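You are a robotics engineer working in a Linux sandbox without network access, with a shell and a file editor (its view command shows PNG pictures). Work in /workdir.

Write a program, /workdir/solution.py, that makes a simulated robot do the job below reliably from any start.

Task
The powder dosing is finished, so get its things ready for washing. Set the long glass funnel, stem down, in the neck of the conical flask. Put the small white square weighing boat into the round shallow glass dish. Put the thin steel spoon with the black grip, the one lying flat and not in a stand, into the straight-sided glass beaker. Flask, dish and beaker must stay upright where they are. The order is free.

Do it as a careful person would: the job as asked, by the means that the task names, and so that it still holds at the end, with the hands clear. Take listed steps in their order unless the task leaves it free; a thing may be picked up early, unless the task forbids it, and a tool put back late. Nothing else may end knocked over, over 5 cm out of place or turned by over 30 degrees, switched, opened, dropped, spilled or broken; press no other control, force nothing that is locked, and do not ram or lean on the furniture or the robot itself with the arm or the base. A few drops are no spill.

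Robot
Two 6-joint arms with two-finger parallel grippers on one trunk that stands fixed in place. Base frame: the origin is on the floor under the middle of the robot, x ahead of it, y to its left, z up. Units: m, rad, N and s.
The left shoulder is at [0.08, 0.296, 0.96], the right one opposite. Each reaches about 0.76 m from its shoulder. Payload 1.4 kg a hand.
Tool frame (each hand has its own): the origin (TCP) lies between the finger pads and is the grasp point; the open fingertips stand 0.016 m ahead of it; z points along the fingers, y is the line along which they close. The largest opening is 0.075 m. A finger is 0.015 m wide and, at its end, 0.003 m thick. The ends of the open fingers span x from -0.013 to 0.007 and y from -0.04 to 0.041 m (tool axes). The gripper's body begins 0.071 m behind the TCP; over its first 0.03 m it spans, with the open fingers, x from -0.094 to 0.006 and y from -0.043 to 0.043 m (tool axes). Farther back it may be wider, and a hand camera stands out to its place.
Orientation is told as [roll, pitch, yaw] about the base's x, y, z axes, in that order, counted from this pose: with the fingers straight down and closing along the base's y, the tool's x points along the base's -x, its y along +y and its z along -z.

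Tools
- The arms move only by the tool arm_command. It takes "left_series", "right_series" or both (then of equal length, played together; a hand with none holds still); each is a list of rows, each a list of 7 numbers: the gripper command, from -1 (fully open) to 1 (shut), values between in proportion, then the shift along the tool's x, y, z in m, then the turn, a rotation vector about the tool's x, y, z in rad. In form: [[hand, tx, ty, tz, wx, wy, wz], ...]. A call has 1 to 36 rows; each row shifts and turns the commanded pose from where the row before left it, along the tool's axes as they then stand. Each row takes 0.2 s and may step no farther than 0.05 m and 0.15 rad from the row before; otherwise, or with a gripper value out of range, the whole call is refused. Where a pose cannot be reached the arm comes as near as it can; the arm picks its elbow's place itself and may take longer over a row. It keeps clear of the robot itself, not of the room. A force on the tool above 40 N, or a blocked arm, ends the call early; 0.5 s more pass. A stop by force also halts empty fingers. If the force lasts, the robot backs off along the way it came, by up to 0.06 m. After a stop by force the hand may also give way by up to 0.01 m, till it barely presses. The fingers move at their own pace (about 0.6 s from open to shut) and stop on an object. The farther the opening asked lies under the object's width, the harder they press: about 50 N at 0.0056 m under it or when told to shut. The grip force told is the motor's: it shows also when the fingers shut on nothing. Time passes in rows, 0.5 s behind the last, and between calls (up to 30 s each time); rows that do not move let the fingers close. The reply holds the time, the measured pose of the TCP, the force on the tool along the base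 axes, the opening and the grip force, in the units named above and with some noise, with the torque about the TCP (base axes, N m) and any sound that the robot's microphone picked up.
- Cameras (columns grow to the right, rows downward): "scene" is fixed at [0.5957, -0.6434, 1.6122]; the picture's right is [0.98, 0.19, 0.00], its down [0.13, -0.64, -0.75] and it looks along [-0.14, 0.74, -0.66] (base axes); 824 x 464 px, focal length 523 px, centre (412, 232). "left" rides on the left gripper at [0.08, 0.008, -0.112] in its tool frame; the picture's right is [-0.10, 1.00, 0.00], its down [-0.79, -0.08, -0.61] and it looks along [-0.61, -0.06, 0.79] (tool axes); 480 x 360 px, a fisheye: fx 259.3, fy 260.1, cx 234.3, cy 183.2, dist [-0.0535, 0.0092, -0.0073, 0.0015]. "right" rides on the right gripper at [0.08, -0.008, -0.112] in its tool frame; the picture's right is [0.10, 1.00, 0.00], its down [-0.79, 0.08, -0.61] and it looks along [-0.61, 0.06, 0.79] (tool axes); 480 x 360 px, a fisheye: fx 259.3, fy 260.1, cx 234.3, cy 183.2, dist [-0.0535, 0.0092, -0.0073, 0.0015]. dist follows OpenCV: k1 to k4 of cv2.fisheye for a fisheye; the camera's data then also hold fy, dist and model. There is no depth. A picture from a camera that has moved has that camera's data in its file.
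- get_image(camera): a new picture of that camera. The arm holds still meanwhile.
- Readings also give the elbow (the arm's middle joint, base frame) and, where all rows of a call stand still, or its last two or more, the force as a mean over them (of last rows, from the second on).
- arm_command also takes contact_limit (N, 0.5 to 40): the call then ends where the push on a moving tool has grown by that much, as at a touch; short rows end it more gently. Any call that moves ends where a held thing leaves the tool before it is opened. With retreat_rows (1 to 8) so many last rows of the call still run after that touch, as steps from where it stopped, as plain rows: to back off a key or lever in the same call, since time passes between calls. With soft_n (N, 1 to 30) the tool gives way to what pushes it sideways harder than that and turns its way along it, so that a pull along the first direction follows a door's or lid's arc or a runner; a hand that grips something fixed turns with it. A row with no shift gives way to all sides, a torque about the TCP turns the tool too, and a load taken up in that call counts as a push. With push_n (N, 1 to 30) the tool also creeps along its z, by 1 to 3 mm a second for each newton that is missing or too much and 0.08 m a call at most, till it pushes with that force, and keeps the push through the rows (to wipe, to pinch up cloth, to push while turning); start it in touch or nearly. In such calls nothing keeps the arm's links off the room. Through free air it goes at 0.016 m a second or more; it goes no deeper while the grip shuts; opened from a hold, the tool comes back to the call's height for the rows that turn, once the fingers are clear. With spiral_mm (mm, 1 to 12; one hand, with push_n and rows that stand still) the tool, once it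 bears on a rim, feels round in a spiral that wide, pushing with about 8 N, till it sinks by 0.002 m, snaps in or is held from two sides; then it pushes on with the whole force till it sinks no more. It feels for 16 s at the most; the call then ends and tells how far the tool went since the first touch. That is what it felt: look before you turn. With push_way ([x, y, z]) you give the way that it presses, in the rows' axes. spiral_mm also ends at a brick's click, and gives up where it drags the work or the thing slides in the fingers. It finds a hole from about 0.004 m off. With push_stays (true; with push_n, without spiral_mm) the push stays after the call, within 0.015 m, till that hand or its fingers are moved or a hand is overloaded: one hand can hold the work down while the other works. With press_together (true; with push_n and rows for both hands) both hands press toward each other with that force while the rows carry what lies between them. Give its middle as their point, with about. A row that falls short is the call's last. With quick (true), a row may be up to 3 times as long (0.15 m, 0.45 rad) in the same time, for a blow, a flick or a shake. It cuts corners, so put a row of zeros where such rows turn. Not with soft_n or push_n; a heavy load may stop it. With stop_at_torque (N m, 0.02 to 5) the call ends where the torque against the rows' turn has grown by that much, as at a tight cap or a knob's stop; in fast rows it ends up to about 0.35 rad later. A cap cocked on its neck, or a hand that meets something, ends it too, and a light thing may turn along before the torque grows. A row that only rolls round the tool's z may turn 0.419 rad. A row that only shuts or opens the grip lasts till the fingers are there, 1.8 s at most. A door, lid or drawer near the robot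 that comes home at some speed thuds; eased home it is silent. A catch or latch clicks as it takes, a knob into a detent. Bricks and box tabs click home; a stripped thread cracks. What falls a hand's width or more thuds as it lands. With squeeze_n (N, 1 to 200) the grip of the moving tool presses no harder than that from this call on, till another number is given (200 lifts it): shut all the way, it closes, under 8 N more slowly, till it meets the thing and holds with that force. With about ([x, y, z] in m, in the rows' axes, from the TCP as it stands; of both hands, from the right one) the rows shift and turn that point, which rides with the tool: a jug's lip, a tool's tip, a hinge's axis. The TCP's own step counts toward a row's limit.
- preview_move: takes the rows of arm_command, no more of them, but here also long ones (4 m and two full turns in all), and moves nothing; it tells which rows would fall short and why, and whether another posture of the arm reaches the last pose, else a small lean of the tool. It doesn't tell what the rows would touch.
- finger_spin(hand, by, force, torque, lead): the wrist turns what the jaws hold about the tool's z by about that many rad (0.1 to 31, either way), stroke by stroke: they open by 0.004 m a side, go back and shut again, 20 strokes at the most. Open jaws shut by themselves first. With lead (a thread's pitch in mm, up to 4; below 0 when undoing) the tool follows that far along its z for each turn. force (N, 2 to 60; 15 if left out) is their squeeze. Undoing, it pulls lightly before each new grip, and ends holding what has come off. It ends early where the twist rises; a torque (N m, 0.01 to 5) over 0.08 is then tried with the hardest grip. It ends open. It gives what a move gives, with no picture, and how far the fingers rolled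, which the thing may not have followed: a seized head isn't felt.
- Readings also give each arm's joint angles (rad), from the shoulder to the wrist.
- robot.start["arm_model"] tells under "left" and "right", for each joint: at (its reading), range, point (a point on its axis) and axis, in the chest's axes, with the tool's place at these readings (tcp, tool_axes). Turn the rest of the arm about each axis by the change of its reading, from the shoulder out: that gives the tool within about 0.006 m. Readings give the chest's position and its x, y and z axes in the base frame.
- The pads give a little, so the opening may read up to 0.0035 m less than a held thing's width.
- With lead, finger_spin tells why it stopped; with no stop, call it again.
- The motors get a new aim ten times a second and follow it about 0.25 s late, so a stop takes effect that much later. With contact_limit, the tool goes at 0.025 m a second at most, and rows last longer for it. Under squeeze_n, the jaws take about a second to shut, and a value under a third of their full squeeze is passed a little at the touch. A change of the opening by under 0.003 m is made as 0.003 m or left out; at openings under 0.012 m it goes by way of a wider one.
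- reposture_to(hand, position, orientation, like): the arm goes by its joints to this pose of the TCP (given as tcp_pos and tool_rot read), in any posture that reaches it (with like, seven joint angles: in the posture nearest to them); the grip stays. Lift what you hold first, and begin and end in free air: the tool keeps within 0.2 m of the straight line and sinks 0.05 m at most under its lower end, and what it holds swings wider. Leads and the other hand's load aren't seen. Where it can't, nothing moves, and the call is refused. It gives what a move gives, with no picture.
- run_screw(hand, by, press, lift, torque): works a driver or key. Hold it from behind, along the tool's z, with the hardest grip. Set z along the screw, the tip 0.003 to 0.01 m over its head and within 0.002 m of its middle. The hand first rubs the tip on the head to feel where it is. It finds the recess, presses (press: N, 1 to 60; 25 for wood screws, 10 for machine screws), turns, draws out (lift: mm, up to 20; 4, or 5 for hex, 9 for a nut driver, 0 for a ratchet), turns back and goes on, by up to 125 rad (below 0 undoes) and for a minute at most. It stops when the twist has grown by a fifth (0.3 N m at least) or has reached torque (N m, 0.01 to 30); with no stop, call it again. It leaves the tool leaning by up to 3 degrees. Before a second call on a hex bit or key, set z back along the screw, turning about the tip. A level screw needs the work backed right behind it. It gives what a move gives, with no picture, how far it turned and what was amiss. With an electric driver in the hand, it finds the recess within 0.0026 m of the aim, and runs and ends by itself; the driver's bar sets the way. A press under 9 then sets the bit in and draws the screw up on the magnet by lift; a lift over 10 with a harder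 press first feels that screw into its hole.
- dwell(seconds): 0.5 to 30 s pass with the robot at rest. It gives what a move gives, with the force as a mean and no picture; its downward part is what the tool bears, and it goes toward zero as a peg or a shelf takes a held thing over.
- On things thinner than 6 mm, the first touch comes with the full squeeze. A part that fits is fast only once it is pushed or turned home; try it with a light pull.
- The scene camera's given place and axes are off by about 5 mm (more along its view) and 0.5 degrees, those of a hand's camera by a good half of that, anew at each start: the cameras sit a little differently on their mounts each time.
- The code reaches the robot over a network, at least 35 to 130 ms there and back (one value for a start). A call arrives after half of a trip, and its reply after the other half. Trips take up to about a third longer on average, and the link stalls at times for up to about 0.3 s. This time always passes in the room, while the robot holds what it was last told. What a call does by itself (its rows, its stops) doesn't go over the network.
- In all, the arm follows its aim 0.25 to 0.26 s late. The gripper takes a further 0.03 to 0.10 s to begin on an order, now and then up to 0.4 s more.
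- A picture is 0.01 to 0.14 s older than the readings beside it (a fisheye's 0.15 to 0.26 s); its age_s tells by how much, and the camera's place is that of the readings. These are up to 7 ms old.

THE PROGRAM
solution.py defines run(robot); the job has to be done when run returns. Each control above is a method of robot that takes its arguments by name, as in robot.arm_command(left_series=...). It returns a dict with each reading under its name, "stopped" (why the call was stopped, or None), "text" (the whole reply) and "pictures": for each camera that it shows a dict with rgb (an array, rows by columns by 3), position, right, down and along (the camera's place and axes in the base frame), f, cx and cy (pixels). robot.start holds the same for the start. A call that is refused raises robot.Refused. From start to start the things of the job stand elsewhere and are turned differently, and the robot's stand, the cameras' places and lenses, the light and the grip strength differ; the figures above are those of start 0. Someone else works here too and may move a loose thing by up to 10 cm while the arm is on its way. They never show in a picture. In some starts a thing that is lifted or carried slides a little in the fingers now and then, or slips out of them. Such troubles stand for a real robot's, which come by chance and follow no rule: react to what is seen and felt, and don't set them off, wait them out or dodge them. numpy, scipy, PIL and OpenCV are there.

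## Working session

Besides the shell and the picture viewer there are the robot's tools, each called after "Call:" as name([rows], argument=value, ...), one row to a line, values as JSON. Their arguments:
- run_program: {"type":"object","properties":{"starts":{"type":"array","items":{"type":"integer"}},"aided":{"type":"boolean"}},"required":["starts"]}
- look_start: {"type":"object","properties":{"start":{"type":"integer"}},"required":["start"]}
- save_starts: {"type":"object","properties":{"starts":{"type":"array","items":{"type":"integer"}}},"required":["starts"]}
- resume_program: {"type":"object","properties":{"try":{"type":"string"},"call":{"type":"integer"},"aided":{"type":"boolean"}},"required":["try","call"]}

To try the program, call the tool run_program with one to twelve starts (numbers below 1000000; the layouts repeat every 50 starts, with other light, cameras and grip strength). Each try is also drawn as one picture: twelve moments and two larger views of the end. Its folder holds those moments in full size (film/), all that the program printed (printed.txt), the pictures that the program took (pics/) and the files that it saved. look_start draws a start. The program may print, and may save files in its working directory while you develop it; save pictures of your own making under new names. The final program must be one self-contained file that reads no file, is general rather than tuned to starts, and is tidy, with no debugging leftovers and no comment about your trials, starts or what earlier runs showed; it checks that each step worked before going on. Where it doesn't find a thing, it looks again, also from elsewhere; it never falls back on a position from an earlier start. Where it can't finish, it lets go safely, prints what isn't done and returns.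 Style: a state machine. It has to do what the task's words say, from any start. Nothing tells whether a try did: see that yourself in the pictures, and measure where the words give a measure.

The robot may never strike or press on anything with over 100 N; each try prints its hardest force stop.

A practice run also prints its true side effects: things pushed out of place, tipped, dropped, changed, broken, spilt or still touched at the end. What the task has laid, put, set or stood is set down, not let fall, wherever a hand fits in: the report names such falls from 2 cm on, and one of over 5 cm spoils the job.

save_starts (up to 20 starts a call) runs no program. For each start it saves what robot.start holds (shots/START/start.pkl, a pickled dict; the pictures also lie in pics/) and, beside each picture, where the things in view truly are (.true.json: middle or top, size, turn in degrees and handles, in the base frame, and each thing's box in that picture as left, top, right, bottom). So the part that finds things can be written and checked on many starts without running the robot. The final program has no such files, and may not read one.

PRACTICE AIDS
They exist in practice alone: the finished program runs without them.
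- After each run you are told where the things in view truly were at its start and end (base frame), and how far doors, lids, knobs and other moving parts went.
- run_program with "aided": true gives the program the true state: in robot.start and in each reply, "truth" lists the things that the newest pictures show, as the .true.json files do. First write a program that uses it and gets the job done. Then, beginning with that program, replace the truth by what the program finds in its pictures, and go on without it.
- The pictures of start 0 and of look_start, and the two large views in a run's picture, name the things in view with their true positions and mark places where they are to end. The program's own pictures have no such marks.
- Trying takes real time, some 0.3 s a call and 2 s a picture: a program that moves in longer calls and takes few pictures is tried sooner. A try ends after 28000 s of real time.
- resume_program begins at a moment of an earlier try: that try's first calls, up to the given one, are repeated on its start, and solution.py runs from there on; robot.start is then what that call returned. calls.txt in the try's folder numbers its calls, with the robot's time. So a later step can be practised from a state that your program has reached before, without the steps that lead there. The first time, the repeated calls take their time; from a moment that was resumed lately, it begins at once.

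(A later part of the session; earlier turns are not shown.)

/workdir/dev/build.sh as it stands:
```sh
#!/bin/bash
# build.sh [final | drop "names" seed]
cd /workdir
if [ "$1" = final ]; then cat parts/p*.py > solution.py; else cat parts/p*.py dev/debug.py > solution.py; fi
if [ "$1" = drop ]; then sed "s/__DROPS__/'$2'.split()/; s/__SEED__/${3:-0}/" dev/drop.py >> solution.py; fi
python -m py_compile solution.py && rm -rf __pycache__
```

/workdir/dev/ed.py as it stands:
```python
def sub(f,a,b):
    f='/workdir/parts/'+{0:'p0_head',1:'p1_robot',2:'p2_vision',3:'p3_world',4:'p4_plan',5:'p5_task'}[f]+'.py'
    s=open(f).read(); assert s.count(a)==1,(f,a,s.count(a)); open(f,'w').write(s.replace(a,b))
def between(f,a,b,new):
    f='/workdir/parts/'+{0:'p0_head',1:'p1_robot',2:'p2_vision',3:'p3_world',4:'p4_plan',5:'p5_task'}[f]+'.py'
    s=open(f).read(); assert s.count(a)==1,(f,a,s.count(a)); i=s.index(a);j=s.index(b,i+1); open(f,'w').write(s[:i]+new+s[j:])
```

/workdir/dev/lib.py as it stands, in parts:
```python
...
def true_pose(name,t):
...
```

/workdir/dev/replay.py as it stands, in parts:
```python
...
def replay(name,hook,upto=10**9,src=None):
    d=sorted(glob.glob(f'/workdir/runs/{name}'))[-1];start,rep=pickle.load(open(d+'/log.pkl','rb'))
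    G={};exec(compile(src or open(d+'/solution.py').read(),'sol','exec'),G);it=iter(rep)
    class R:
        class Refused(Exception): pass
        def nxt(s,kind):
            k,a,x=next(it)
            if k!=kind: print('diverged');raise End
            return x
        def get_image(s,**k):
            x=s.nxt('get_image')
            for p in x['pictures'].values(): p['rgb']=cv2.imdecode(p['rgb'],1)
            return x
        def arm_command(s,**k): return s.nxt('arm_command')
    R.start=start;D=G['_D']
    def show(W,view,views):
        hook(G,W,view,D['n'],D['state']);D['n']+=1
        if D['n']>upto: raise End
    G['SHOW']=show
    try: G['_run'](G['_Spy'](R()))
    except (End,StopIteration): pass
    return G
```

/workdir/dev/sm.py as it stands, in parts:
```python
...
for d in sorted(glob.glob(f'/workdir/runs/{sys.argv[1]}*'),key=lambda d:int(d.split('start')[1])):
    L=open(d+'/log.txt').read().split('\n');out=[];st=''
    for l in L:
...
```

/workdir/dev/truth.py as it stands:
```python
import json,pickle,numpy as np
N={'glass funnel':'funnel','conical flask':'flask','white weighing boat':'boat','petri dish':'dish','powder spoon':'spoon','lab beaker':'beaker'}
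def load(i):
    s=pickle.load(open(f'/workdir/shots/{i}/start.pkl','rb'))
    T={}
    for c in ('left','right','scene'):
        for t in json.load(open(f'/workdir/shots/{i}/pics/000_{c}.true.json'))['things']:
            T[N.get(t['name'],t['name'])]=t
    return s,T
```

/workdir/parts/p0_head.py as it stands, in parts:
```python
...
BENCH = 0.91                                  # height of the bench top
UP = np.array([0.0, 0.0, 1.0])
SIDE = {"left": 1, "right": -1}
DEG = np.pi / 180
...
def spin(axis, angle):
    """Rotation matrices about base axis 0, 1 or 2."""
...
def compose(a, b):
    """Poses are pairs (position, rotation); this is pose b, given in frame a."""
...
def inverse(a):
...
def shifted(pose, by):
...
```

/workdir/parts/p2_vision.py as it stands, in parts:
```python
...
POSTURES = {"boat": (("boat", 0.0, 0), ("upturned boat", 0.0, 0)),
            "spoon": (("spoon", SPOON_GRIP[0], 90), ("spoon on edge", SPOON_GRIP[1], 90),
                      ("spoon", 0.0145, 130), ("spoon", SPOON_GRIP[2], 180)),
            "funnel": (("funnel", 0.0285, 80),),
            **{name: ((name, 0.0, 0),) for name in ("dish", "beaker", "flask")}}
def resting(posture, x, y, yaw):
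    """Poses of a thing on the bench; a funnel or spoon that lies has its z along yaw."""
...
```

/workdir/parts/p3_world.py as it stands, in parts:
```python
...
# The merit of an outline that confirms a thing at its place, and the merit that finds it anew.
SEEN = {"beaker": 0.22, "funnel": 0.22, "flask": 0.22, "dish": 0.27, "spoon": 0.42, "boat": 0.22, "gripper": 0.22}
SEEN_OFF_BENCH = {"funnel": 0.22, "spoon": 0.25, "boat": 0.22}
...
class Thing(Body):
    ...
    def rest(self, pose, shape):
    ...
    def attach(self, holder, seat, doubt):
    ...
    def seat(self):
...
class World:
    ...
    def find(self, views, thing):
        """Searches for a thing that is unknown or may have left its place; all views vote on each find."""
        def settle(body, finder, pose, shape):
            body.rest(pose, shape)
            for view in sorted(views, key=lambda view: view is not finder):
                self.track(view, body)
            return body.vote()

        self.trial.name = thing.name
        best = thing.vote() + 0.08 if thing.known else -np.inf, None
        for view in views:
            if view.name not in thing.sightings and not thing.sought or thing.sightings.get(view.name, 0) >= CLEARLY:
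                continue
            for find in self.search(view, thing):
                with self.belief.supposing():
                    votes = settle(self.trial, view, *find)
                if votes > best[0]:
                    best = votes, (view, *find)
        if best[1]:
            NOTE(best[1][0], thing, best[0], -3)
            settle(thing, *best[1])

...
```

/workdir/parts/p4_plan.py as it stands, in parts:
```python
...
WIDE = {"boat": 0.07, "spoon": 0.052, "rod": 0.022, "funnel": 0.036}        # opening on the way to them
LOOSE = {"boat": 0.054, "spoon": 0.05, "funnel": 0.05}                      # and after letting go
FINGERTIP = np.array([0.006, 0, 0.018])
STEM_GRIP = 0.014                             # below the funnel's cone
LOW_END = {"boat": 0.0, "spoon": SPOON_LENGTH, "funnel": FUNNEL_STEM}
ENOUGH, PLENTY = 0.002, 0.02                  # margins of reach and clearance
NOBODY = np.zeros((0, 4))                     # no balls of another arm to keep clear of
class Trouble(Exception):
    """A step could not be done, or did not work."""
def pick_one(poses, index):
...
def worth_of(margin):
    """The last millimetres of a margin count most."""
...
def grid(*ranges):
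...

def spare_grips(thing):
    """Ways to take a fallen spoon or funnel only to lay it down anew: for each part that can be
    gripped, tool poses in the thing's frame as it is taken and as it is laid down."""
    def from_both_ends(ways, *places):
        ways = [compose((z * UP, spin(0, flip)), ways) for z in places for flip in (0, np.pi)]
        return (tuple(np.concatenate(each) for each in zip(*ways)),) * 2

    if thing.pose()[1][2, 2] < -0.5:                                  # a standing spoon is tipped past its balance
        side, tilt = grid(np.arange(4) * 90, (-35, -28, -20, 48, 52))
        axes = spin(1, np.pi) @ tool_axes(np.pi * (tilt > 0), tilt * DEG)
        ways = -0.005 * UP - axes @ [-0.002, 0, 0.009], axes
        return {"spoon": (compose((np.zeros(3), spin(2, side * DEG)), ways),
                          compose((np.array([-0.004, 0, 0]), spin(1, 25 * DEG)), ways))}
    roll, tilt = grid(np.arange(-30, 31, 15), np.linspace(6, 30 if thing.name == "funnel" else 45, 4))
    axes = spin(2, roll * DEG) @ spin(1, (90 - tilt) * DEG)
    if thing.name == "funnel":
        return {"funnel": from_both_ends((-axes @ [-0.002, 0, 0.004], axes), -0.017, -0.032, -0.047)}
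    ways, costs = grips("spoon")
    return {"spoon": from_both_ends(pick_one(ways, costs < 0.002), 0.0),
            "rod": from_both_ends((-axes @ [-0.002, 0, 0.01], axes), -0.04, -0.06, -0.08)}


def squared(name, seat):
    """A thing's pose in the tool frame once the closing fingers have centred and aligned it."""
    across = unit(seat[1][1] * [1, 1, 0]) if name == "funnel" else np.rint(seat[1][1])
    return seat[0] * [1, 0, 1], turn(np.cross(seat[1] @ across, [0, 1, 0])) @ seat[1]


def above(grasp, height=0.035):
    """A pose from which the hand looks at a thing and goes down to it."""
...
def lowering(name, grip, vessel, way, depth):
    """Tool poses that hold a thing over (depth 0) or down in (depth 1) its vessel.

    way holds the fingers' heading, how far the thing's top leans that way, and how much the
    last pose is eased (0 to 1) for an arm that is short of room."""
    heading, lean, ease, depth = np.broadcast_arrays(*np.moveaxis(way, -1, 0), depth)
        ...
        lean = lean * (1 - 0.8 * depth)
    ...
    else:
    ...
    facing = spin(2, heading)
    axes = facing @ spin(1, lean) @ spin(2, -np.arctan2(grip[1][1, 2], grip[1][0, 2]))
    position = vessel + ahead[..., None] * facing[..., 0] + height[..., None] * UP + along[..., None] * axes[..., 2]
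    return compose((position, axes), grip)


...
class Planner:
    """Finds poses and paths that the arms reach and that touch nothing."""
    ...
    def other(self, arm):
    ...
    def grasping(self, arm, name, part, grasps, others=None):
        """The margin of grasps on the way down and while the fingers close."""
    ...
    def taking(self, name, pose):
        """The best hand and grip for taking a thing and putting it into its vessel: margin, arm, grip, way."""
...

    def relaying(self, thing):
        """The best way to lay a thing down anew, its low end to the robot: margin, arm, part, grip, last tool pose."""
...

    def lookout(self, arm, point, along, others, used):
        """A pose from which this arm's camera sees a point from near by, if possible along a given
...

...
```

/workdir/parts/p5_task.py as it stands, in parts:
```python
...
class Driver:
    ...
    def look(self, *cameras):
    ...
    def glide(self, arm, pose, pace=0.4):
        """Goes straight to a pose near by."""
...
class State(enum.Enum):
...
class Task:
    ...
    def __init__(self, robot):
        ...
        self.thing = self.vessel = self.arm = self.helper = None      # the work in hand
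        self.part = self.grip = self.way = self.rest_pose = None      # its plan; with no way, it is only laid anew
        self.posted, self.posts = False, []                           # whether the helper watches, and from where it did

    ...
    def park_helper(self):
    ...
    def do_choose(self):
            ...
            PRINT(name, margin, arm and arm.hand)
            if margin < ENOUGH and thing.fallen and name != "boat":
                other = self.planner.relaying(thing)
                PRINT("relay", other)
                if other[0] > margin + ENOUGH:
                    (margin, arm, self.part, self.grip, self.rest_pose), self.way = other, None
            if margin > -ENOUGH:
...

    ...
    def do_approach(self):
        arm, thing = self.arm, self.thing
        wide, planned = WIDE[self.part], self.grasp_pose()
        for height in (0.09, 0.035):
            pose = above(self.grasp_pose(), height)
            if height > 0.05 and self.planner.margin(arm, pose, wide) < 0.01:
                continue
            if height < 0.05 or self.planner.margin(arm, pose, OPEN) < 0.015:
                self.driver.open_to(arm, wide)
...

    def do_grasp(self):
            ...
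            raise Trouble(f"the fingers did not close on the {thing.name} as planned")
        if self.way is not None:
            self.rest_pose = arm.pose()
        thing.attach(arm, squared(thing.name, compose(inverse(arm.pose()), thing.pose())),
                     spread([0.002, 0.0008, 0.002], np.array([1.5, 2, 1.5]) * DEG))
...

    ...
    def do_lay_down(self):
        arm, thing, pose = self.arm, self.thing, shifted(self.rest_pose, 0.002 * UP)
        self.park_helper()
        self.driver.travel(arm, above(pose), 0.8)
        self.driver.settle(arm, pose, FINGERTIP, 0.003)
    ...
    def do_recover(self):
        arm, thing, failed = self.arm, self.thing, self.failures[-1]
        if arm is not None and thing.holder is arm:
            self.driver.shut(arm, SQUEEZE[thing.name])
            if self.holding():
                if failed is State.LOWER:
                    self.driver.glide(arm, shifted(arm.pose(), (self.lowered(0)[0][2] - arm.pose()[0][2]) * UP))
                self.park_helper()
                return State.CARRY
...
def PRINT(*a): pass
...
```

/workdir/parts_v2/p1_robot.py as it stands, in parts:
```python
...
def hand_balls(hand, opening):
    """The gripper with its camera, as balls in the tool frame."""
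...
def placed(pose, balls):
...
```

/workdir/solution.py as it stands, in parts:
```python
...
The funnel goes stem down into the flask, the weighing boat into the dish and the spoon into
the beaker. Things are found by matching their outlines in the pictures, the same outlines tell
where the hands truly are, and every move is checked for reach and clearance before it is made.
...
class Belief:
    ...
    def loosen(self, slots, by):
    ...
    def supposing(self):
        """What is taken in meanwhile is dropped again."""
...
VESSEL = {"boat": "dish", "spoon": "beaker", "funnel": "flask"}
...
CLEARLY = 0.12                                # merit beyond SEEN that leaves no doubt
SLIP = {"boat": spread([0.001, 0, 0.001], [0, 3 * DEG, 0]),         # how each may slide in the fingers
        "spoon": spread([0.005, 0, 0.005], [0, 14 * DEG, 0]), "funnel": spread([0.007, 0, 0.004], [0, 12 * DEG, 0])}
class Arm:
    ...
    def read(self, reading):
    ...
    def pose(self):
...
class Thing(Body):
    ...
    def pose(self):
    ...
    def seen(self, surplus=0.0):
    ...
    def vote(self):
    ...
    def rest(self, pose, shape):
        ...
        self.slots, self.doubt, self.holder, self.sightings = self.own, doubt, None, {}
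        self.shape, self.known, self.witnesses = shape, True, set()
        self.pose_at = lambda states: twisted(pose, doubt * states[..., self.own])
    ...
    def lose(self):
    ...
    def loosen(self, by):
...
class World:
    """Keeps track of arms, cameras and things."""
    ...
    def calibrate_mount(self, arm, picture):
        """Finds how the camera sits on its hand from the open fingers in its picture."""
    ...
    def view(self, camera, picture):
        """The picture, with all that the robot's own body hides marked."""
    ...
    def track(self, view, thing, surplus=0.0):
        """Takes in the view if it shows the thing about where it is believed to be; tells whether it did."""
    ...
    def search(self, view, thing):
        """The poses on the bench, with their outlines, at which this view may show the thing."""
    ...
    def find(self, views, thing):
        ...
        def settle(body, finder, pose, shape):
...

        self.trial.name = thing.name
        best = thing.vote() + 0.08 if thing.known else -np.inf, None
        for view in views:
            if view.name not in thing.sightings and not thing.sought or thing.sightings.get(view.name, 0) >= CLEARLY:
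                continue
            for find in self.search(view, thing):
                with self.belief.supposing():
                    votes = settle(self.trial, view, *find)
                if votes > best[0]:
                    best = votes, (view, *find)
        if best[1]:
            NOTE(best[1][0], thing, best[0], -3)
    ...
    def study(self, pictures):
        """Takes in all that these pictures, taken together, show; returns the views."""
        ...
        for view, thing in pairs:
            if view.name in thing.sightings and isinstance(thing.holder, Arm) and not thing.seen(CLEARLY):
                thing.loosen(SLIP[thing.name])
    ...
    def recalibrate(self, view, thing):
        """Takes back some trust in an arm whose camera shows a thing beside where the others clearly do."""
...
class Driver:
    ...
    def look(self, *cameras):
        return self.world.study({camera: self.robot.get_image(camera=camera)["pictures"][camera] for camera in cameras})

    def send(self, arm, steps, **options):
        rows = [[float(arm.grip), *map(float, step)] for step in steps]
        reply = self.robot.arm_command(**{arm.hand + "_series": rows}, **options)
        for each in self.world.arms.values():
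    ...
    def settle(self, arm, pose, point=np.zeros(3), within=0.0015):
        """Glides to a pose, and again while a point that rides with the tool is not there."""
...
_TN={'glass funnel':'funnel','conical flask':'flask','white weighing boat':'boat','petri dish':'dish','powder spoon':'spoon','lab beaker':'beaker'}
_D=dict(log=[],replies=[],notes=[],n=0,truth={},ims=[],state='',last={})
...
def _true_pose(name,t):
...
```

```bash
cd /workdir/dev; cat > e_.py <<'EOF'
from ed import *
sub(3,'''            if view.name not in thing.sightings and not thing.sought or thing.sightings.get(view.name, 0) >= CLEARLY:
                continue
            for find in self.search(view, thing):
                with self.belief.supposing():
                    votes = settle(self.trial, view, *find)
                if votes > best[0]:
                    best = votes, (view, *find)
''','''            if thing.sightings.get(view.name, -1 if thing.sought else 1) < enough:
                for find in self.search(view, thing):
                    with self.belief.supposing():
                        votes = settle(self.trial, view, *find)
                    if votes > best[0]:
                        best = votes, (view, *find)
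''')
sub(3,'''        self.trial.name = thing.name
''','''        self.trial.name = thing.name
        enough = 0 if thing.seen(CLEARLY) and not thing.sought else CLEARLY
''')
between(3,'''            if view.name in thing.sightings and isinstance(thing.holder, Arm)''','            thing.vote()','''            if view.name in thing.sightings and isinstance(thing.holder, Arm):
                thing.loosen(SLIP[thing.name])
                self.track(view, thing)
            elif view.name in thing.sightings and view.name in self.arms and thing.seen(CLEARLY) and not thing.fallen:
                self.recalibrate(view, thing)
        for thing in self.things.values():
            if thing.sought or thing.holder is None:
                self.find(views, thing)
''')
sub(3,'''        self.shape, self.known, self.witnesses = shape, True, set()''','''        self.shape, self.known, self.witnesses, self.evidence = shape, True, set(), 0.0''')
EOF
python e_.py; ./build.sh; cat > t35.py <<'EOF'
"""open-loop perception on recorded runs: t35.py RUN [last call]; things are lost/fallen or put in vessels by the log's states"""
import sys,os,re,glob,pickle,cv2,numpy as np,time
name=sys.argv[1];upto=int(sys.argv[2]) if len(sys.argv)>2 else 10**6;verbose=len(sys.argv)>3
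d=sorted(glob.glob(f'/workdir/runs/{name}'))[-1];start,rep=pickle.load(open(d+'/log.pkl','rb'))
os.makedirs('/tmp/ol/'+name,exist_ok=True);os.chdir('/tmp/ol/'+name)
G={};exec(compile(open('/workdir/solution.py').read(),'sol','exec'),G);globals().update({k:v for k,v in G.items() if not k.startswith('__')})
states={}
for l in open(d+'/log.txt'):
    if l.startswith('=='): states.setdefault(int(l.split()[-1]),[]).append(l.split()[1])
class R: pass
R.start=start;W=World(R);t0=time.time();L={}
def report(i):
    while _D['log']:
        l=_D['log'].pop(0)
        if verbose and i>=int(sys.argv[3]) or 'RECAL' in l or 'TAKEN' in l and i>3: print('  ',l[:230])
    E={n:t.pose()[0]-_true_pose(n,L[n])[0] for n,t in W.things.items() if t.known and n in L and t.holder is None}
    m=np.median(list(E.values()),0);bad={n:(1000*(e-m)[:2]).round() for n,e in E.items() if np.hypot(*(e-m)[:2])>.006}
    if bad: print(i,_D['state'],'OFF',bad,{n:round(np.degrees(np.arccos(t.pose()[1][2,2]))) for n,t in W.things.items() if n in bad})
W.study({'scene':start['pictures']['scene']})
for a in W.arms.values(): W.calibrate_mount(a,start['pictures'][a.hand])
pics={};held=None
for i,(k,a,x) in enumerate(rep[:upto]+[('end',0,0)]):
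    if pics and (k!='get_image' or a['camera'] in pics or i in states): W.study(pics);pics={};report(i)
    for s in states.get(i,[]):
        _D['state']=s
        if s=='LIFT':
            arm=min(W.arms.values(),key=lambda a:a.pose()[0][2]);held=min((W.things[n] for n in VESSEL if W.things[n].known),key=lambda t:np.linalg.norm(t.pose()[0]-arm.pose()[0]));held.lose();held.sought=False
        if s=='RECOVER' and held: held.sought=held.fallen=True;held=None
        if s=='CHECK': held=None
    if k=='arm_command':
        for arm in W.arms.values(): arm.read(x)
    elif k=='get_image':
        p=x['pictures'][a['camera']];p['rgb']=cv2.imdecode(p['rgb'],1);pics[a['camera']]=p;L.update({_TN.get(t['name']):t for t in x.get('truth',[])})
print(name,'done',round(time.time()-t0))
EOF
(python t35.py 010_start19 135 0 > a0.txt 2>&1 &  python t35.py 010_start14 110 > a1.txt 2>&1; wait); head -12 a0.txt; echo ...; tail -32 a0.txt; cat a1.txt
```

```text
   v0 scene bea .55F,.33TAKEN,.55 fun .49F,.27TAKEN,.49 fla .55F,.33TAKEN,.55 dis .69F,.42TAKEN,.69 spo .56F,.14TAKEN,.56 boa .29? |
   v1 scene bea .56 fun .48 fla .53 dis .69 boa .26? |
   v2 left bea .21,.26(.7) fun .52 fla .39 dis .60 spo .55(.8) boa .18? |
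   v3 right bea .39(.7) fun .54 fla .41(.5) dis .61 spo .50 boa .18? |
   v4 left fun .48(.8) fla .43 dis .62 boa .21? |
   v5 scene bea .56 fun .49 fla .54 dis .69 boa .24? |
   v6 right bea .37(.5) fun .55 dis .62(.5) spo .54 boa .10? |
   v7 scene bea .56 fun .47 fla .54(.8) dis .69 boa .30? |
   v8 left bea .34 fun .52 fla .53(.4) dis .63(.5) spo .60 boa .43F,.39TAKEN,.61 |
   v9 scene bea .57 fun .48 fla .54 dis .68 boa .23? |
   v10 right bea .42(.8) fun .51 fla .33 dis .65 spo .58(.7) boa .41 |
   v11 scene bea .56 fla .52(.6) dis .70 spo .56 boa .41 |
...
   v48 right bea .30(.8),.29(.8),.31? fun .46(.7) fla .35(.8) spo .56(.9) |
   v49 scene bea .56 fun .00(.0),.50F,.50 fla .54 dis .59 spo .61F,.60F,.59F,.40?,.61 |
   v50 left fun .00(.0),.51F,.86TAKEN,.49 fla .34 dis .51 spo .39?,.38?,.46F,.41?,.50 |
   v51 right bea .39(.7) fun .00(.0),.52F,.52 fla .45(.4) dis .47 spo .55F,.53F,.35?,.40TAKEN,.55 |
103 SURVEY OFF {'funnel': array([10., 20.]), 'spoon': array([-91.,  31.])} {'funnel': 80, 'spoon': 90}
   v52 scene bea .54 fun .49 fla .50(.5) dis .60 |
   v53 right bea .38(.5) fla .39 spo .60 |
107 APPROACH OFF {'funnel': array([ 9., 20.]), 'spoon': array([-91.,  31.])} {'funnel': 80, 'spoon': 90}
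   v54 right bea .32(.5),.34(.5),.23? fla .37 spo .55 |
109 GRASP OFF {'funnel': array([ 9., 20.]), 'spoon': array([-92.,  30.])} {'funnel': 80, 'spoon': 90}
   v55 right bea .27(.5),.17? fla .40 spo .44(.9),.45(.9),.46F,.35?,.43?,.17TAKEN,.59(.6) |
111 GRASP OFF {'funnel': array([ 9., 20.]), 'spoon': array([-94.,  32.])} {'funnel': 80, 'spoon': 130}
   v56 right bea .26(.5) fla .38 spo .60(.6) |
   v57 scene bea .55 fun .52 fla .54(.8) dis .59 |
113 GRASP OFF {'funnel': array([ 9., 19.]), 'spoon': array([-94.,  31.])} {'funnel': 80, 'spoon': 130}
   v58 scene bea .56 fun .50 fla .55 dis .59 spo .42,.62F,.61F,.59F,.41?,.42TAKEN,.62 |
   v59 left fun .50 fla .35 dis .49 spo .41,.49F,.46F,.42?,.50 |
   v60 right bea .42(.7) fun .53 fla .48(.4) dis .47 spo .42,.41,.57F,.56F,.55F,.36?,.57 |
120 SURVEY OFF {'funnel': array([ 9., 20.]), 'spoon': array([-91.,  31.])} {'funnel': 80, 'spoon': 90}
   v61 scene bea .55 fun .51 fla .52(.5) dis .59 |
   v62 right bea .34(.5) fla .40 spo .61 |
124 APPROACH OFF {'funnel': array([ 9., 20.]), 'spoon': array([-92.,  31.])} {'funnel': 80, 'spoon': 90}
   v63 right bea .36(.5) fla .40 spo .53,.57F,.38?,.55F,.37? |
126 GRASP OFF {'funnel': array([ 9., 20.]), 'spoon': array([-92.,  31.])} {'funnel': 80, 'spoon': 90}
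   v64 right bea .36(.5) fla .39 spo .53,.57F,.45F,.50F,.40? |
   v65 scene bea .55 fun .51 fla .51(.6) dis .60 |
128 GRASP OFF {'funnel': array([ 9., 20.]), 'spoon': array([-92.,  32.])} {'funnel': 80, 'spoon': 90}
   v66 scene bea .56 fun .51 fla .54 dis .59 spo .62 |
   v67 left fun .50 fla .35 dis .49 spo .50 |
   v68 right bea .41(.7) fun .53 fla .48(.3) dis .48 spo .52 |
135 SURVEY OFF {'funnel': array([10., 20.]), 'spoon': array([-92.,  31.])} {'funnel': 80, 'spoon': 90}
010_start19 done 53
   v0 scene bea .50F,.28TAKEN,.50 fun .55F,.33TAKEN,.55 fla .51F,.30TAKEN,.52 dis .68F,.41TAKEN,.68 spo .52F,.10TAKEN,.52 boa .54F,.37TAKEN,.59 |
   v11 scene bea .50 fun .00(.0),.55F,.54TAKEN,.55 fla .52 dis .49(.5) spo .52,.52F |
23 ALIGN OFF {'funnel': array([12., 21.])} {'funnel': 80}
26 ALIGN OFF {'funnel': array([13., 21.])} {'funnel': 80}
28 LOWER OFF {'funnel': array([12., 21.])} {'funnel': 80}
34 CHECK OFF {'funnel': array([13., 21.])} {'funnel': 80}
37 PREPARE OFF {'funnel': array([13., 21.])} {'funnel': 80}
39 PREPARE OFF {'funnel': array([14., 21.])} {'funnel': 80}
43 APPROACH OFF {'funnel': array([13., 20.])} {'funnel': 80}
45 GRASP OFF {'funnel': array([13., 21.])} {'funnel': 80}
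47 GRASP OFF {'funnel': array([13., 20.])} {'funnel': 80}
   v26 left bea .29 fun .42 fla .35(.9) dis .43 spo .51F,.52F,.35?,.39TAKEN,.52 |
60 SURVEY OFF {'beaker': array([-8.,  0.]), 'funnel': array([10., 21.]), 'spoon': array([ 66., -29.])} {'beaker': 0, 'funnel': 80, 'spoon': 130}
63 SURVEY OFF {'beaker': array([-8.,  0.]), 'funnel': array([10., 21.]), 'spoon': array([ 65., -29.])} {'beaker': 0, 'funnel': 80, 'spoon': 130}
67 SURVEY OFF {'beaker': array([-8., -0.]), 'funnel': array([10., 21.]), 'spoon': array([ 66., -29.])} {'beaker': 0, 'funnel': 80, 'spoon': 130}
71 SURVEY OFF {'beaker': array([-8.,  0.]), 'funnel': array([ 9., 22.]), 'spoon': array([ 65., -29.])} {'beaker': 0, 'funnel': 80, 'spoon': 130}
75 SURVEY OFF {'beaker': array([-8.,  0.]), 'funnel': array([ 9., 21.]), 'spoon': array([ 66., -29.])} {'beaker': 0, 'funnel': 80, 'spoon': 130}
77 PREPARE OFF {'beaker': array([-8.,  0.]), 'funnel': array([10., 21.]), 'spoon': array([ 66., -29.])} {'beaker': 0, 'funnel': 80, 'spoon': 130}
79 PREPARE OFF {'beaker': array([-8.,  0.]), 'funnel': array([10., 21.]), 'spoon': array([ 66., -29.])} {'beaker': 0, 'funnel': 80, 'spoon': 130}
83 APPROACH OFF {'beaker': array([-8.,  0.]), 'funnel': array([10., 20.]), 'spoon': array([ 67., -29.])} {'beaker': 0, 'funnel': 80, 'spoon': 130}
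85 APPROACH OFF {'beaker': array([-8.,  0.]), 'funnel': array([10., 20.]), 'spoon': array([ 67., -29.])} {'beaker': 0, 'funnel': 80, 'spoon': 130}
89 PREPARE OFF {'beaker': array([-8., -0.]), 'funnel': array([10., 21.]), 'spoon': array([ 66., -29.])} {'beaker': 0, 'funnel': 80, 'spoon': 130}
91 PREPARE OFF {'beaker': array([-7.,  0.]), 'funnel': array([10., 20.]), 'spoon': array([ 67., -29.])} {'beaker': 0, 'funnel': 80, 'spoon': 130}
95 APPROACH OFF {'beaker': array([-8.,  0.]), 'funnel': array([10., 20.]), 'spoon': array([ 66., -29.])} {'beaker': 0, 'funnel': 80, 'spoon': 130}
97 GRASP OFF {'beaker': array([-8.,  0.]), 'funnel': array([ 9., 20.]), 'spoon': array([ 66., -29.])} {'beaker': 0, 'funnel': 80, 'spoon': 130}
98 GRASP OFF {'beaker': array([-8.,  0.]), 'funnel': array([ 9., 20.]), 'spoon': array([ 66., -29.])} {'beaker': 0, 'funnel': 80, 'spoon': 130}
106 SURVEY OFF {'beaker': array([-8.,  0.]), 'funnel': array([10., 21.]), 'spoon': array([ 66., -29.])} {'beaker': 0, 'funnel': 80, 'spoon': 130}
107 PREPARE OFF {'beaker': array([-8.,  0.]), 'funnel': array([10., 21.]), 'spoon': array([ 66., -29.])} {'beaker': 0, 'funnel': 80, 'spoon': 130}
109 PREPARE OFF {'beaker': array([-8.,  0.]), 'funnel': array([10., 21.]), 'spoon': array([ 67., -29.])} {'beaker': 0, 'funnel': 80, 'spoon': 130}
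010_start14 done 45
```

```bash
cd /workdir/dev; cat > e_.py <<'EOF'
from ed import *
sub(3,'"dish": 0.27, "spoon": 0.42,','"dish": 0.27, "spoon": 0.38,')
sub(3,'best = thing.vote() + 0.08 if','best = thing.vote() + 0.14 if')
between(4,'def spare_grips(thing):','def squared(','''def stem_grips(name):
    """Ways to take a fallen spoon by its rod or a funnel by its stem, each from all sides: tool
    poses [way, side] in the thing's frame, and their costs."""
    places, tilts, depth = {"spoon": ((-0.04, -0.052, -0.064), np.arange(-40, 41, 20), 0.01),
                            "funnel": ((-0.017, -0.032, -0.047), (6, 14, 22, 30), 0.004)}[name]
    ways = np.array([way for way in itertools.product(places, tilts, (0, 180)) if way[1] >= 0 or way[2]])
    place, tilt, flip = ways.T[..., None]
    axes = spin(2, np.arange(0, 360, 15) * DEG) @ spin(0, flip * DEG) @ spin(1, (90 - tilt) * DEG)
    return (place[..., None] * UP - axes @ [-0.002, 0, depth], axes), 0.1 * (places[0] - place)


def roll_of(grip):
    """From which side, about the thing's z, the fingers come."""
    return np.arctan2(grip[1][1, 2], grip[1][0, 2])


''')
sub(4,'spin(2, -np.arctan2(grip[1][1, 2], grip[1][0, 2]))','spin(2, -roll_of(grip))')
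sub(4,'''def squared(name, seat):''','''def squared(part, seat):''')
sub(4,'''[1, 1, 0]) if name == "funnel" else np.rint''','''[1, 1, 0]) if part in STEM.values() else np.rint''')
sub(4,'''FINGERTIP = np''','''STEM = {"spoon": "rod", "funnel": "funnel"}                                 # the parts that are round
FINGERTIP = np''')
between(4,'    def relaying(self','    def lookout(','''    def laying(self, arm, name, part, grip, others=None, floor=-np.inf):
        """The best place to lay a thing, held so, for a new grip: worth (if over floor), margin and tool pose."""
        (shape, height, tilt), here = POSTURES[name][0], self.world.things[name].pose()[0]
        x, y, yaw, tipped = grid((0.41, 0.45, 0.49), np.clip(here[1], -0.3, 0.3) + np.arange(-0.16, 0.17, 0.04),
                                 np.arange(-180, 180, 15) * DEG, (0, 18, 36) if part == "rod" else (0,))
        x = x + np.maximum(LOW_END[name] * np.cos(yaw), -0.1 * (name == "funnel") * np.cos(yaw))
        poses = compose(resting((shape, height + 0.002 + 0.002 * (part == "rod"), tilt + tipped), x, y, yaw),
                        compose((np.zeros(3), spin(2, -roll_of(grip))), grip))
        margin = np.minimum(*(self.margin(arm, each, WIDE[part], (name, inverse(grip)), (name,), others)
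                              for each in (poses, above(poses))))
        worths = worth_of(margin) - 0.008 * np.abs(yaw) - 4e-4 * tipped - 0.02 * np.hypot(x - here[0], y - here[1])
        best = floor, -np.inf, None
        for k in np.argsort(-worths)[:5]:
            if worths[k] > best[0]:
                afterwards = self.taking(name, resting(POSTURES[name][0], x[k], y[k], yaw[k]))[0]
                best = max(best, (worths[k] + np.clip(afterwards - 0.012, -0.02, 0), margin[k], pick_one(poses, k)),
                           key=lambda choice: choice[0])
        return best

    def relaying(self, thing):
        """The best hand and grip for taking a fallen spoon or funnel only to lay it anew: margin, arm, grip."""
        name, part = thing.name, STEM[thing.name]
        ways, costs = stem_grips(name)
        grasps, best = compose(thing.pose(), ways), (-np.inf, -np.inf, None, None)
        for arm in self.world.arms.values():
            lowest = (placed(grasps, hand_balls(arm.hand, WIDE[part])) @ [0, 0, 1, -1]).min(-1)
            margins = np.where(lowest > BENCH - 0.001, self.grasping(arm, name, part, grasps, NOBODY), -1)
            worths = worth_of(margins) - costs - 0.008 * np.abs(grasps[1][..., 2, 1])
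            for way in np.argsort(-worths.max(1)):
                k = way, worths[way].argmax()
                if margins[k] > -ENOUGH and worths[k] + PLENTY > best[0]:
                    worth, margin, pose = self.laying(arm, name, part, pick_one(ways, k), NOBODY, best[0] - worths[k])
                    if pose is not None:
                        best = worths[k] + worth, min(margins[k], margin), arm, pick_one(ways, k)
        return best[1:]

''')
sub(5,'''        self.part = self.grip = self.way = self.rest_pose = None      # its plan;''','''        self.part = self.grip = self.way = None                       # its plan;''')
sub(5,'''            if margin < ENOUGH and thing.fallen and name != "boat":''','''            if margin < ENOUGH and thing.fallen and name in STEM:''')
sub(5,'(margin, arm, self.part, self.grip, self.rest_pose), self.way = other, None','(margin, arm, self.grip), self.part, self.way = other, STEM[name], None')
sub(5,'PRINT("relay", other)','PRINT("relay", other[0], other[2] and other[2][0], other[2] and compose(thing.pose(), other[2])[1][:, 2])')
sub(5,'''        if self.way is not None:
            self.rest_pose = arm.pose()
        thing.attach(arm, squared(thing.name,''','''        thing.attach(arm, squared(self.part,''')
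sub(5,'''        arm, thing, pose = self.arm, self.thing, shifted(self.rest_pose, 0.002 * UP)
        self.park_helper()
''','''        arm, thing = self.arm, self.thing
        self.park_helper()
        _, margin, pose = self.planner.laying(arm, thing.name, self.part, inverse(thing.seat()))
        PRINT(margin, pose[0], pose[1][:, 2])
        if margin < -2 * ENOUGH:
            raise Trouble(f"no free place for the {thing.name}")
''')
sub(5,'''        arm, thing, failed = self.arm, self.thing, self.failures[-1]
''','''        arm, thing, failed = self.arm, self.thing, self.failures[-1]
        if failed in (State.RECOVER, State.LAY_DOWN):                 # what seems to be in the way may be elsewhere
            self.driver.look("scene", *SIDE)
        if self.failures[-3:] == [State.RECOVER] * 3:
            low = min(self.world.arms.values(), key=lambda each: each.pose()[0][2])
            self.driver.glide(low, above(low.pose(), 0.03))
''')
EOF
python e_.py; cat > t24b.py <<'EOF'
import lib,sys
from lib import *
class R: pass
for i in (0,9,13,31):
    R.start,T=load(i);W=World(R);P=Planner(W)
    for n,t in W.things.items(): t.rest(true_pose(n,T[n]),n)
    for n,post,yaw in (('spoon',3,20),('spoon',2,-20),('spoon',2,160),('spoon',2,90),('spoon',0,-100),('spoon',0,180),('funnel',0,180)):
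        t=W.things[n];old=t.pose();t0=time.time()
        c=old[0]-(.05*old[1][:,2] if yaw>100 or yaw<-100 else 0)
        if i==31 and post==3: c=[.603,-.072]
        t.rest(resting(POSTURES[n][post],c[0],c[1],yaw*DEG),n)
        m=P.taking(n,t.pose())[0];r=P.relaying(t);s=f'{i} {n} {POSTURES[n][post][2]} {yaw}: direct {m*1000:.0f} relay {r[0]*1000:.0f}'
        if r[1]:
            w,m,p=P.laying(r[1],n,STEM[n],r[2],NOBODY)
            q=compose(p,inverse(r[2]));z=q[1][:,2];y=np.arctan2(z[1],z[0]);g=compose(t.pose(),r[2])
            s+=f' {r[1].hand} z{g[1][:,2].round(1)} to {q[0].round(2)} yaw {y/DEG:.0f} tilt {np.degrees(np.arccos(z[2])):.0f} z{p[1][:,2].round(1)} then {P.taking(n,resting(POSTURES[n][0],q[0][0],q[0][1],y))[0]*1000:.0f}'
        print(s,round(time.time()-t0,1),flush=True);t.rest(old,n)
EOF
python t24b.py
```

```text
0 spoon 180 20: direct -inf relay 20 right z[ 0.6 -0.5 -0.6] to [ 0.56 -0.1   0.93] yaw -0 tilt 90 z[ 0.6 -0.  -0.8] then 14 3.7
0 spoon 130 -20: direct -inf relay 20 right z[ 0.3  0.5 -0.8] to [ 0.56 -0.1   0.93] yaw 0 tilt 90 z[ 0.6  0.  -0.8] then 14 3.5
0 spoon 130 160: direct 17 relay 20 right z[ 0.4  0.4 -0.8] to [ 0.51 -0.1   0.93] yaw -30 tilt 90 z[ 0.3 -0.2 -0.9] then 19 2.3
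0 spoon 130 90: direct -inf relay 20 right z[ 0.4  0.1 -0.9] to [ 0.56 -0.1   0.93] yaw -0 tilt 90 z[ 0.6 -0.  -0.8] then 14 2.4
0 spoon 90 -100: direct -inf relay 18 right z[ 0.3  0.6 -0.7] to [ 0.44 -0.1   0.93] yaw -75 tilt 90 z[-0.2  0.6 -0.8] then 19 8.8
0 spoon 90 180: direct -inf relay 20 right z[ 0.6 -0.  -0.8] to [ 0.44 -0.1   0.93] yaw -75 tilt 90 z[-0.2  0.6 -0.8] then 19 1.9
0 funnel 80 180: direct -inf relay 18 left z[ 0.4 -0.4 -0.8] to [0.41 0.1  0.94] yaw 90 tilt 80 z[-0.  -0.3 -0.9] then 14 0.5
9 spoon 180 20: direct -inf relay 20 right z[ 0.9  0.1 -0.3] to [ 0.47 -0.25  0.93] yaw -60 tilt 90 z[ 0.2 -0.3 -0.9] then 14 2.5
9 spoon 130 -20: direct -inf relay 16 right z[ 0.6  0.8 -0.2] to [ 0.47 -0.25  0.93] yaw -60 tilt 90 z[ 0.2 -0.3 -0.9] then 14 2.5
9 spoon 130 160: direct -inf relay 13 right z[ 0.3 -0.1 -0.9] to [ 0.47 -0.25  0.93] yaw -60 tilt 90 z[ 0.2 -0.3 -0.9] then 14 2.3
9 spoon 130 90: direct -inf relay 14 right z[ 0.7 -0.2 -0.7] to [ 0.52 -0.25  0.93] yaw -0 tilt 90 z[ 0.3 -0.  -0.9] then 5 1.6
9 spoon 90 -100: direct 13 relay 1 right z[ 0.7  0.2 -0.7] to [ 0.41 -0.25  0.93] yaw -90 tilt 90 z[-0.   0.3 -0.9] then 20 0.5
9 spoon 90 180: direct -inf relay 20 right z[ 0.6 -0.  -0.8] to [ 0.41 -0.25  0.93] yaw -90 tilt 90 z[-0.   0.6 -0.8] then 20 0.7
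9 funnel 80 180: direct -inf relay 20 right z[ 0.3  0.2 -0.9] to [ 0.46 -0.09  0.94] yaw -120 tilt 80 z[ 0.2  0.3 -0.9] then 15 0.5
13 spoon 180 20: direct -inf relay 20 right z[ 0.4 -0.6 -0.6] to [ 0.56 -0.2   0.93] yaw -0 tilt 90 z[ 0.6 -0.  -0.8] then 12 3.0
13 spoon 130 -20: direct -inf relay 20 right z[ 0.3  0.5 -0.8] to [ 0.56 -0.2   0.93] yaw 0 tilt 90 z[ 0.6  0.  -0.8] then 12 4.2
13 spoon 130 160: direct -inf relay 20 right z[ 0.4  0.1 -0.9] to [ 0.51 -0.08  0.93] yaw -30 tilt 90 z[ 0.3 -0.2 -0.9] then 19 1.6
13 spoon 130 90: direct 5 relay 20 right z[ 0.4  0.1 -0.9] to [ 0.56 -0.2   0.93] yaw -0 tilt 90 z[ 0.6 -0.  -0.8] then 12 3.3
13 spoon 90 -100: direct 13 relay 18 right z[ 0.3  0.3 -0.9] to [ 0.41 -0.2   0.93] yaw -90 tilt 90 z[-0.   0.3 -0.9] then 20 2.5
13 spoon 90 180: direct -inf relay 20 right z[ 0.6 -0.  -0.8] to [ 0.49 -0.16  0.93] yaw -90 tilt 90 z[-0.   0.6 -0.8] then 19 0.7
13 funnel 80 180: direct -inf relay 18 left z[ 0.4 -0.4 -0.8] to [0.41 0.04 0.94] yaw 90 tilt 80 z[-0.  -0.3 -0.9] then 17 0.6
31 spoon 180 20: direct -inf relay 20 right z[ 0.4  0.9 -0.3] to [ 0.51 -0.07  0.93] yaw -30 tilt 90 z[ 0.3 -0.2 -0.9] then 16 2.8
31 spoon 130 -20: direct -inf relay 20 right z[ 0.3  0.5 -0.8] to [ 0.56 -0.1   0.93] yaw 0 tilt 90 z[ 0.6  0.  -0.8] then 14 4.4
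31 spoon 130 160: direct 17 relay 20 right z[ 0.4  0.4 -0.8] to [ 0.51 -0.1   0.93] yaw -30 tilt 90 z[ 0.3 -0.2 -0.9] then 19 2.4
31 spoon 130 90: direct -inf relay 20 right z[ 0.4  0.1 -0.9] to [ 0.56 -0.1   0.93] yaw -0 tilt 90 z[ 0.6 -0.  -0.8] then 14 2.3
31 spoon 90 -100: direct -inf relay 0 right z[ 0.3  0.6 -0.7] to [ 0.44 -0.1   0.93] yaw -75 tilt 90 z[-0.2  0.6 -0.8] then 19 1.1
31 spoon 90 180: direct -inf relay 20 right z[ 0.6 -0.  -0.8] to [ 0.44 -0.1   0.93] yaw -75 tilt 90 z[-0.2  0.6 -0.8] then 19 1.3
31 funnel 80 180: direct -inf relay 18 left z[ 0.4 -0.4 -0.8] to [0.41 0.1  0.94] yaw 90 tilt 80 z[-0.  -0.3 -0.9] then 15 0.5
```

```bash
cd /workdir/dev; cat > e_.py <<'EOF'
from ed import *
between(4,'        (shape, height, tilt), here =','        best = floor','''        here = self.world.things[name].pose()[0]
        x, y, yaw = grid((0.41, 0.45, 0.49), np.clip(here[1], -0.3, 0.3) + np.arange(-0.16, 0.17, 0.04),
                         np.arange(-120, 121, 15) * DEG)
        places = resting(POSTURES[name][0], x + LOW_END[name] * np.maximum(np.cos(yaw), 0), y, yaw)
        poses = compose(shifted(places, (0.004 if part == "rod" else 0.002) * UP),
                        compose((np.zeros(3), spin(2, -roll_of(grip))), grip))
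        margin = np.minimum(*(self.margin(arm, each, WIDE[part], (name, inverse(grip)), (name,), others)
                              for each in (poses, above(poses))))
        worths = worth_of(margin) - 0.008 * np.abs(yaw) - 0.02 * np.linalg.norm(places[0] - here, axis=1)
''')
between(4,'                afterwards = self.taking','        return best\n','''                worth = worths[k] + np.clip(self.taking(name, pick_one(places, k))[0] - 0.012, -0.02, 0)
                if worth > best[0]:
                    best = worth, margin[k], pick_one(poses, k)
''')
EOF
python e_.py; python t24b.py | grep -v "relay 20" | cut -c1-60; ./build.sh drop spoon 0
```

```text
0 spoon 90 -100: direct -inf relay 18 right z[ 0.3  0.6 -0.7
0 funnel 80 180: direct -inf relay 18 left z[ 0.4 -0.4 -0.8]
9 spoon 130 -20: direct -inf relay 16 right z[ 0.6  0.8 -0.2
9 spoon 130 160: direct -inf relay 13 right z[ 0.3 -0.1 -0.9
9 spoon 130 90: direct -inf relay 14 right z[ 0.7 -0.2 -0.7]
9 spoon 90 -100: direct 13 relay 1 right z[ 0.7  0.2 -0.7] t
13 spoon 90 -100: direct 13 relay 18 right z[ 0.3  0.3 -0.9]
13 funnel 80 180: direct -inf relay 18 left z[ 0.4 -0.4 -0.8
31 spoon 90 -100: direct -inf relay 0 right z[ 0.3  0.6 -0.7
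31 funnel 80 180: direct -inf relay 18 left z[ 0.4 -0.4 -0.8
```

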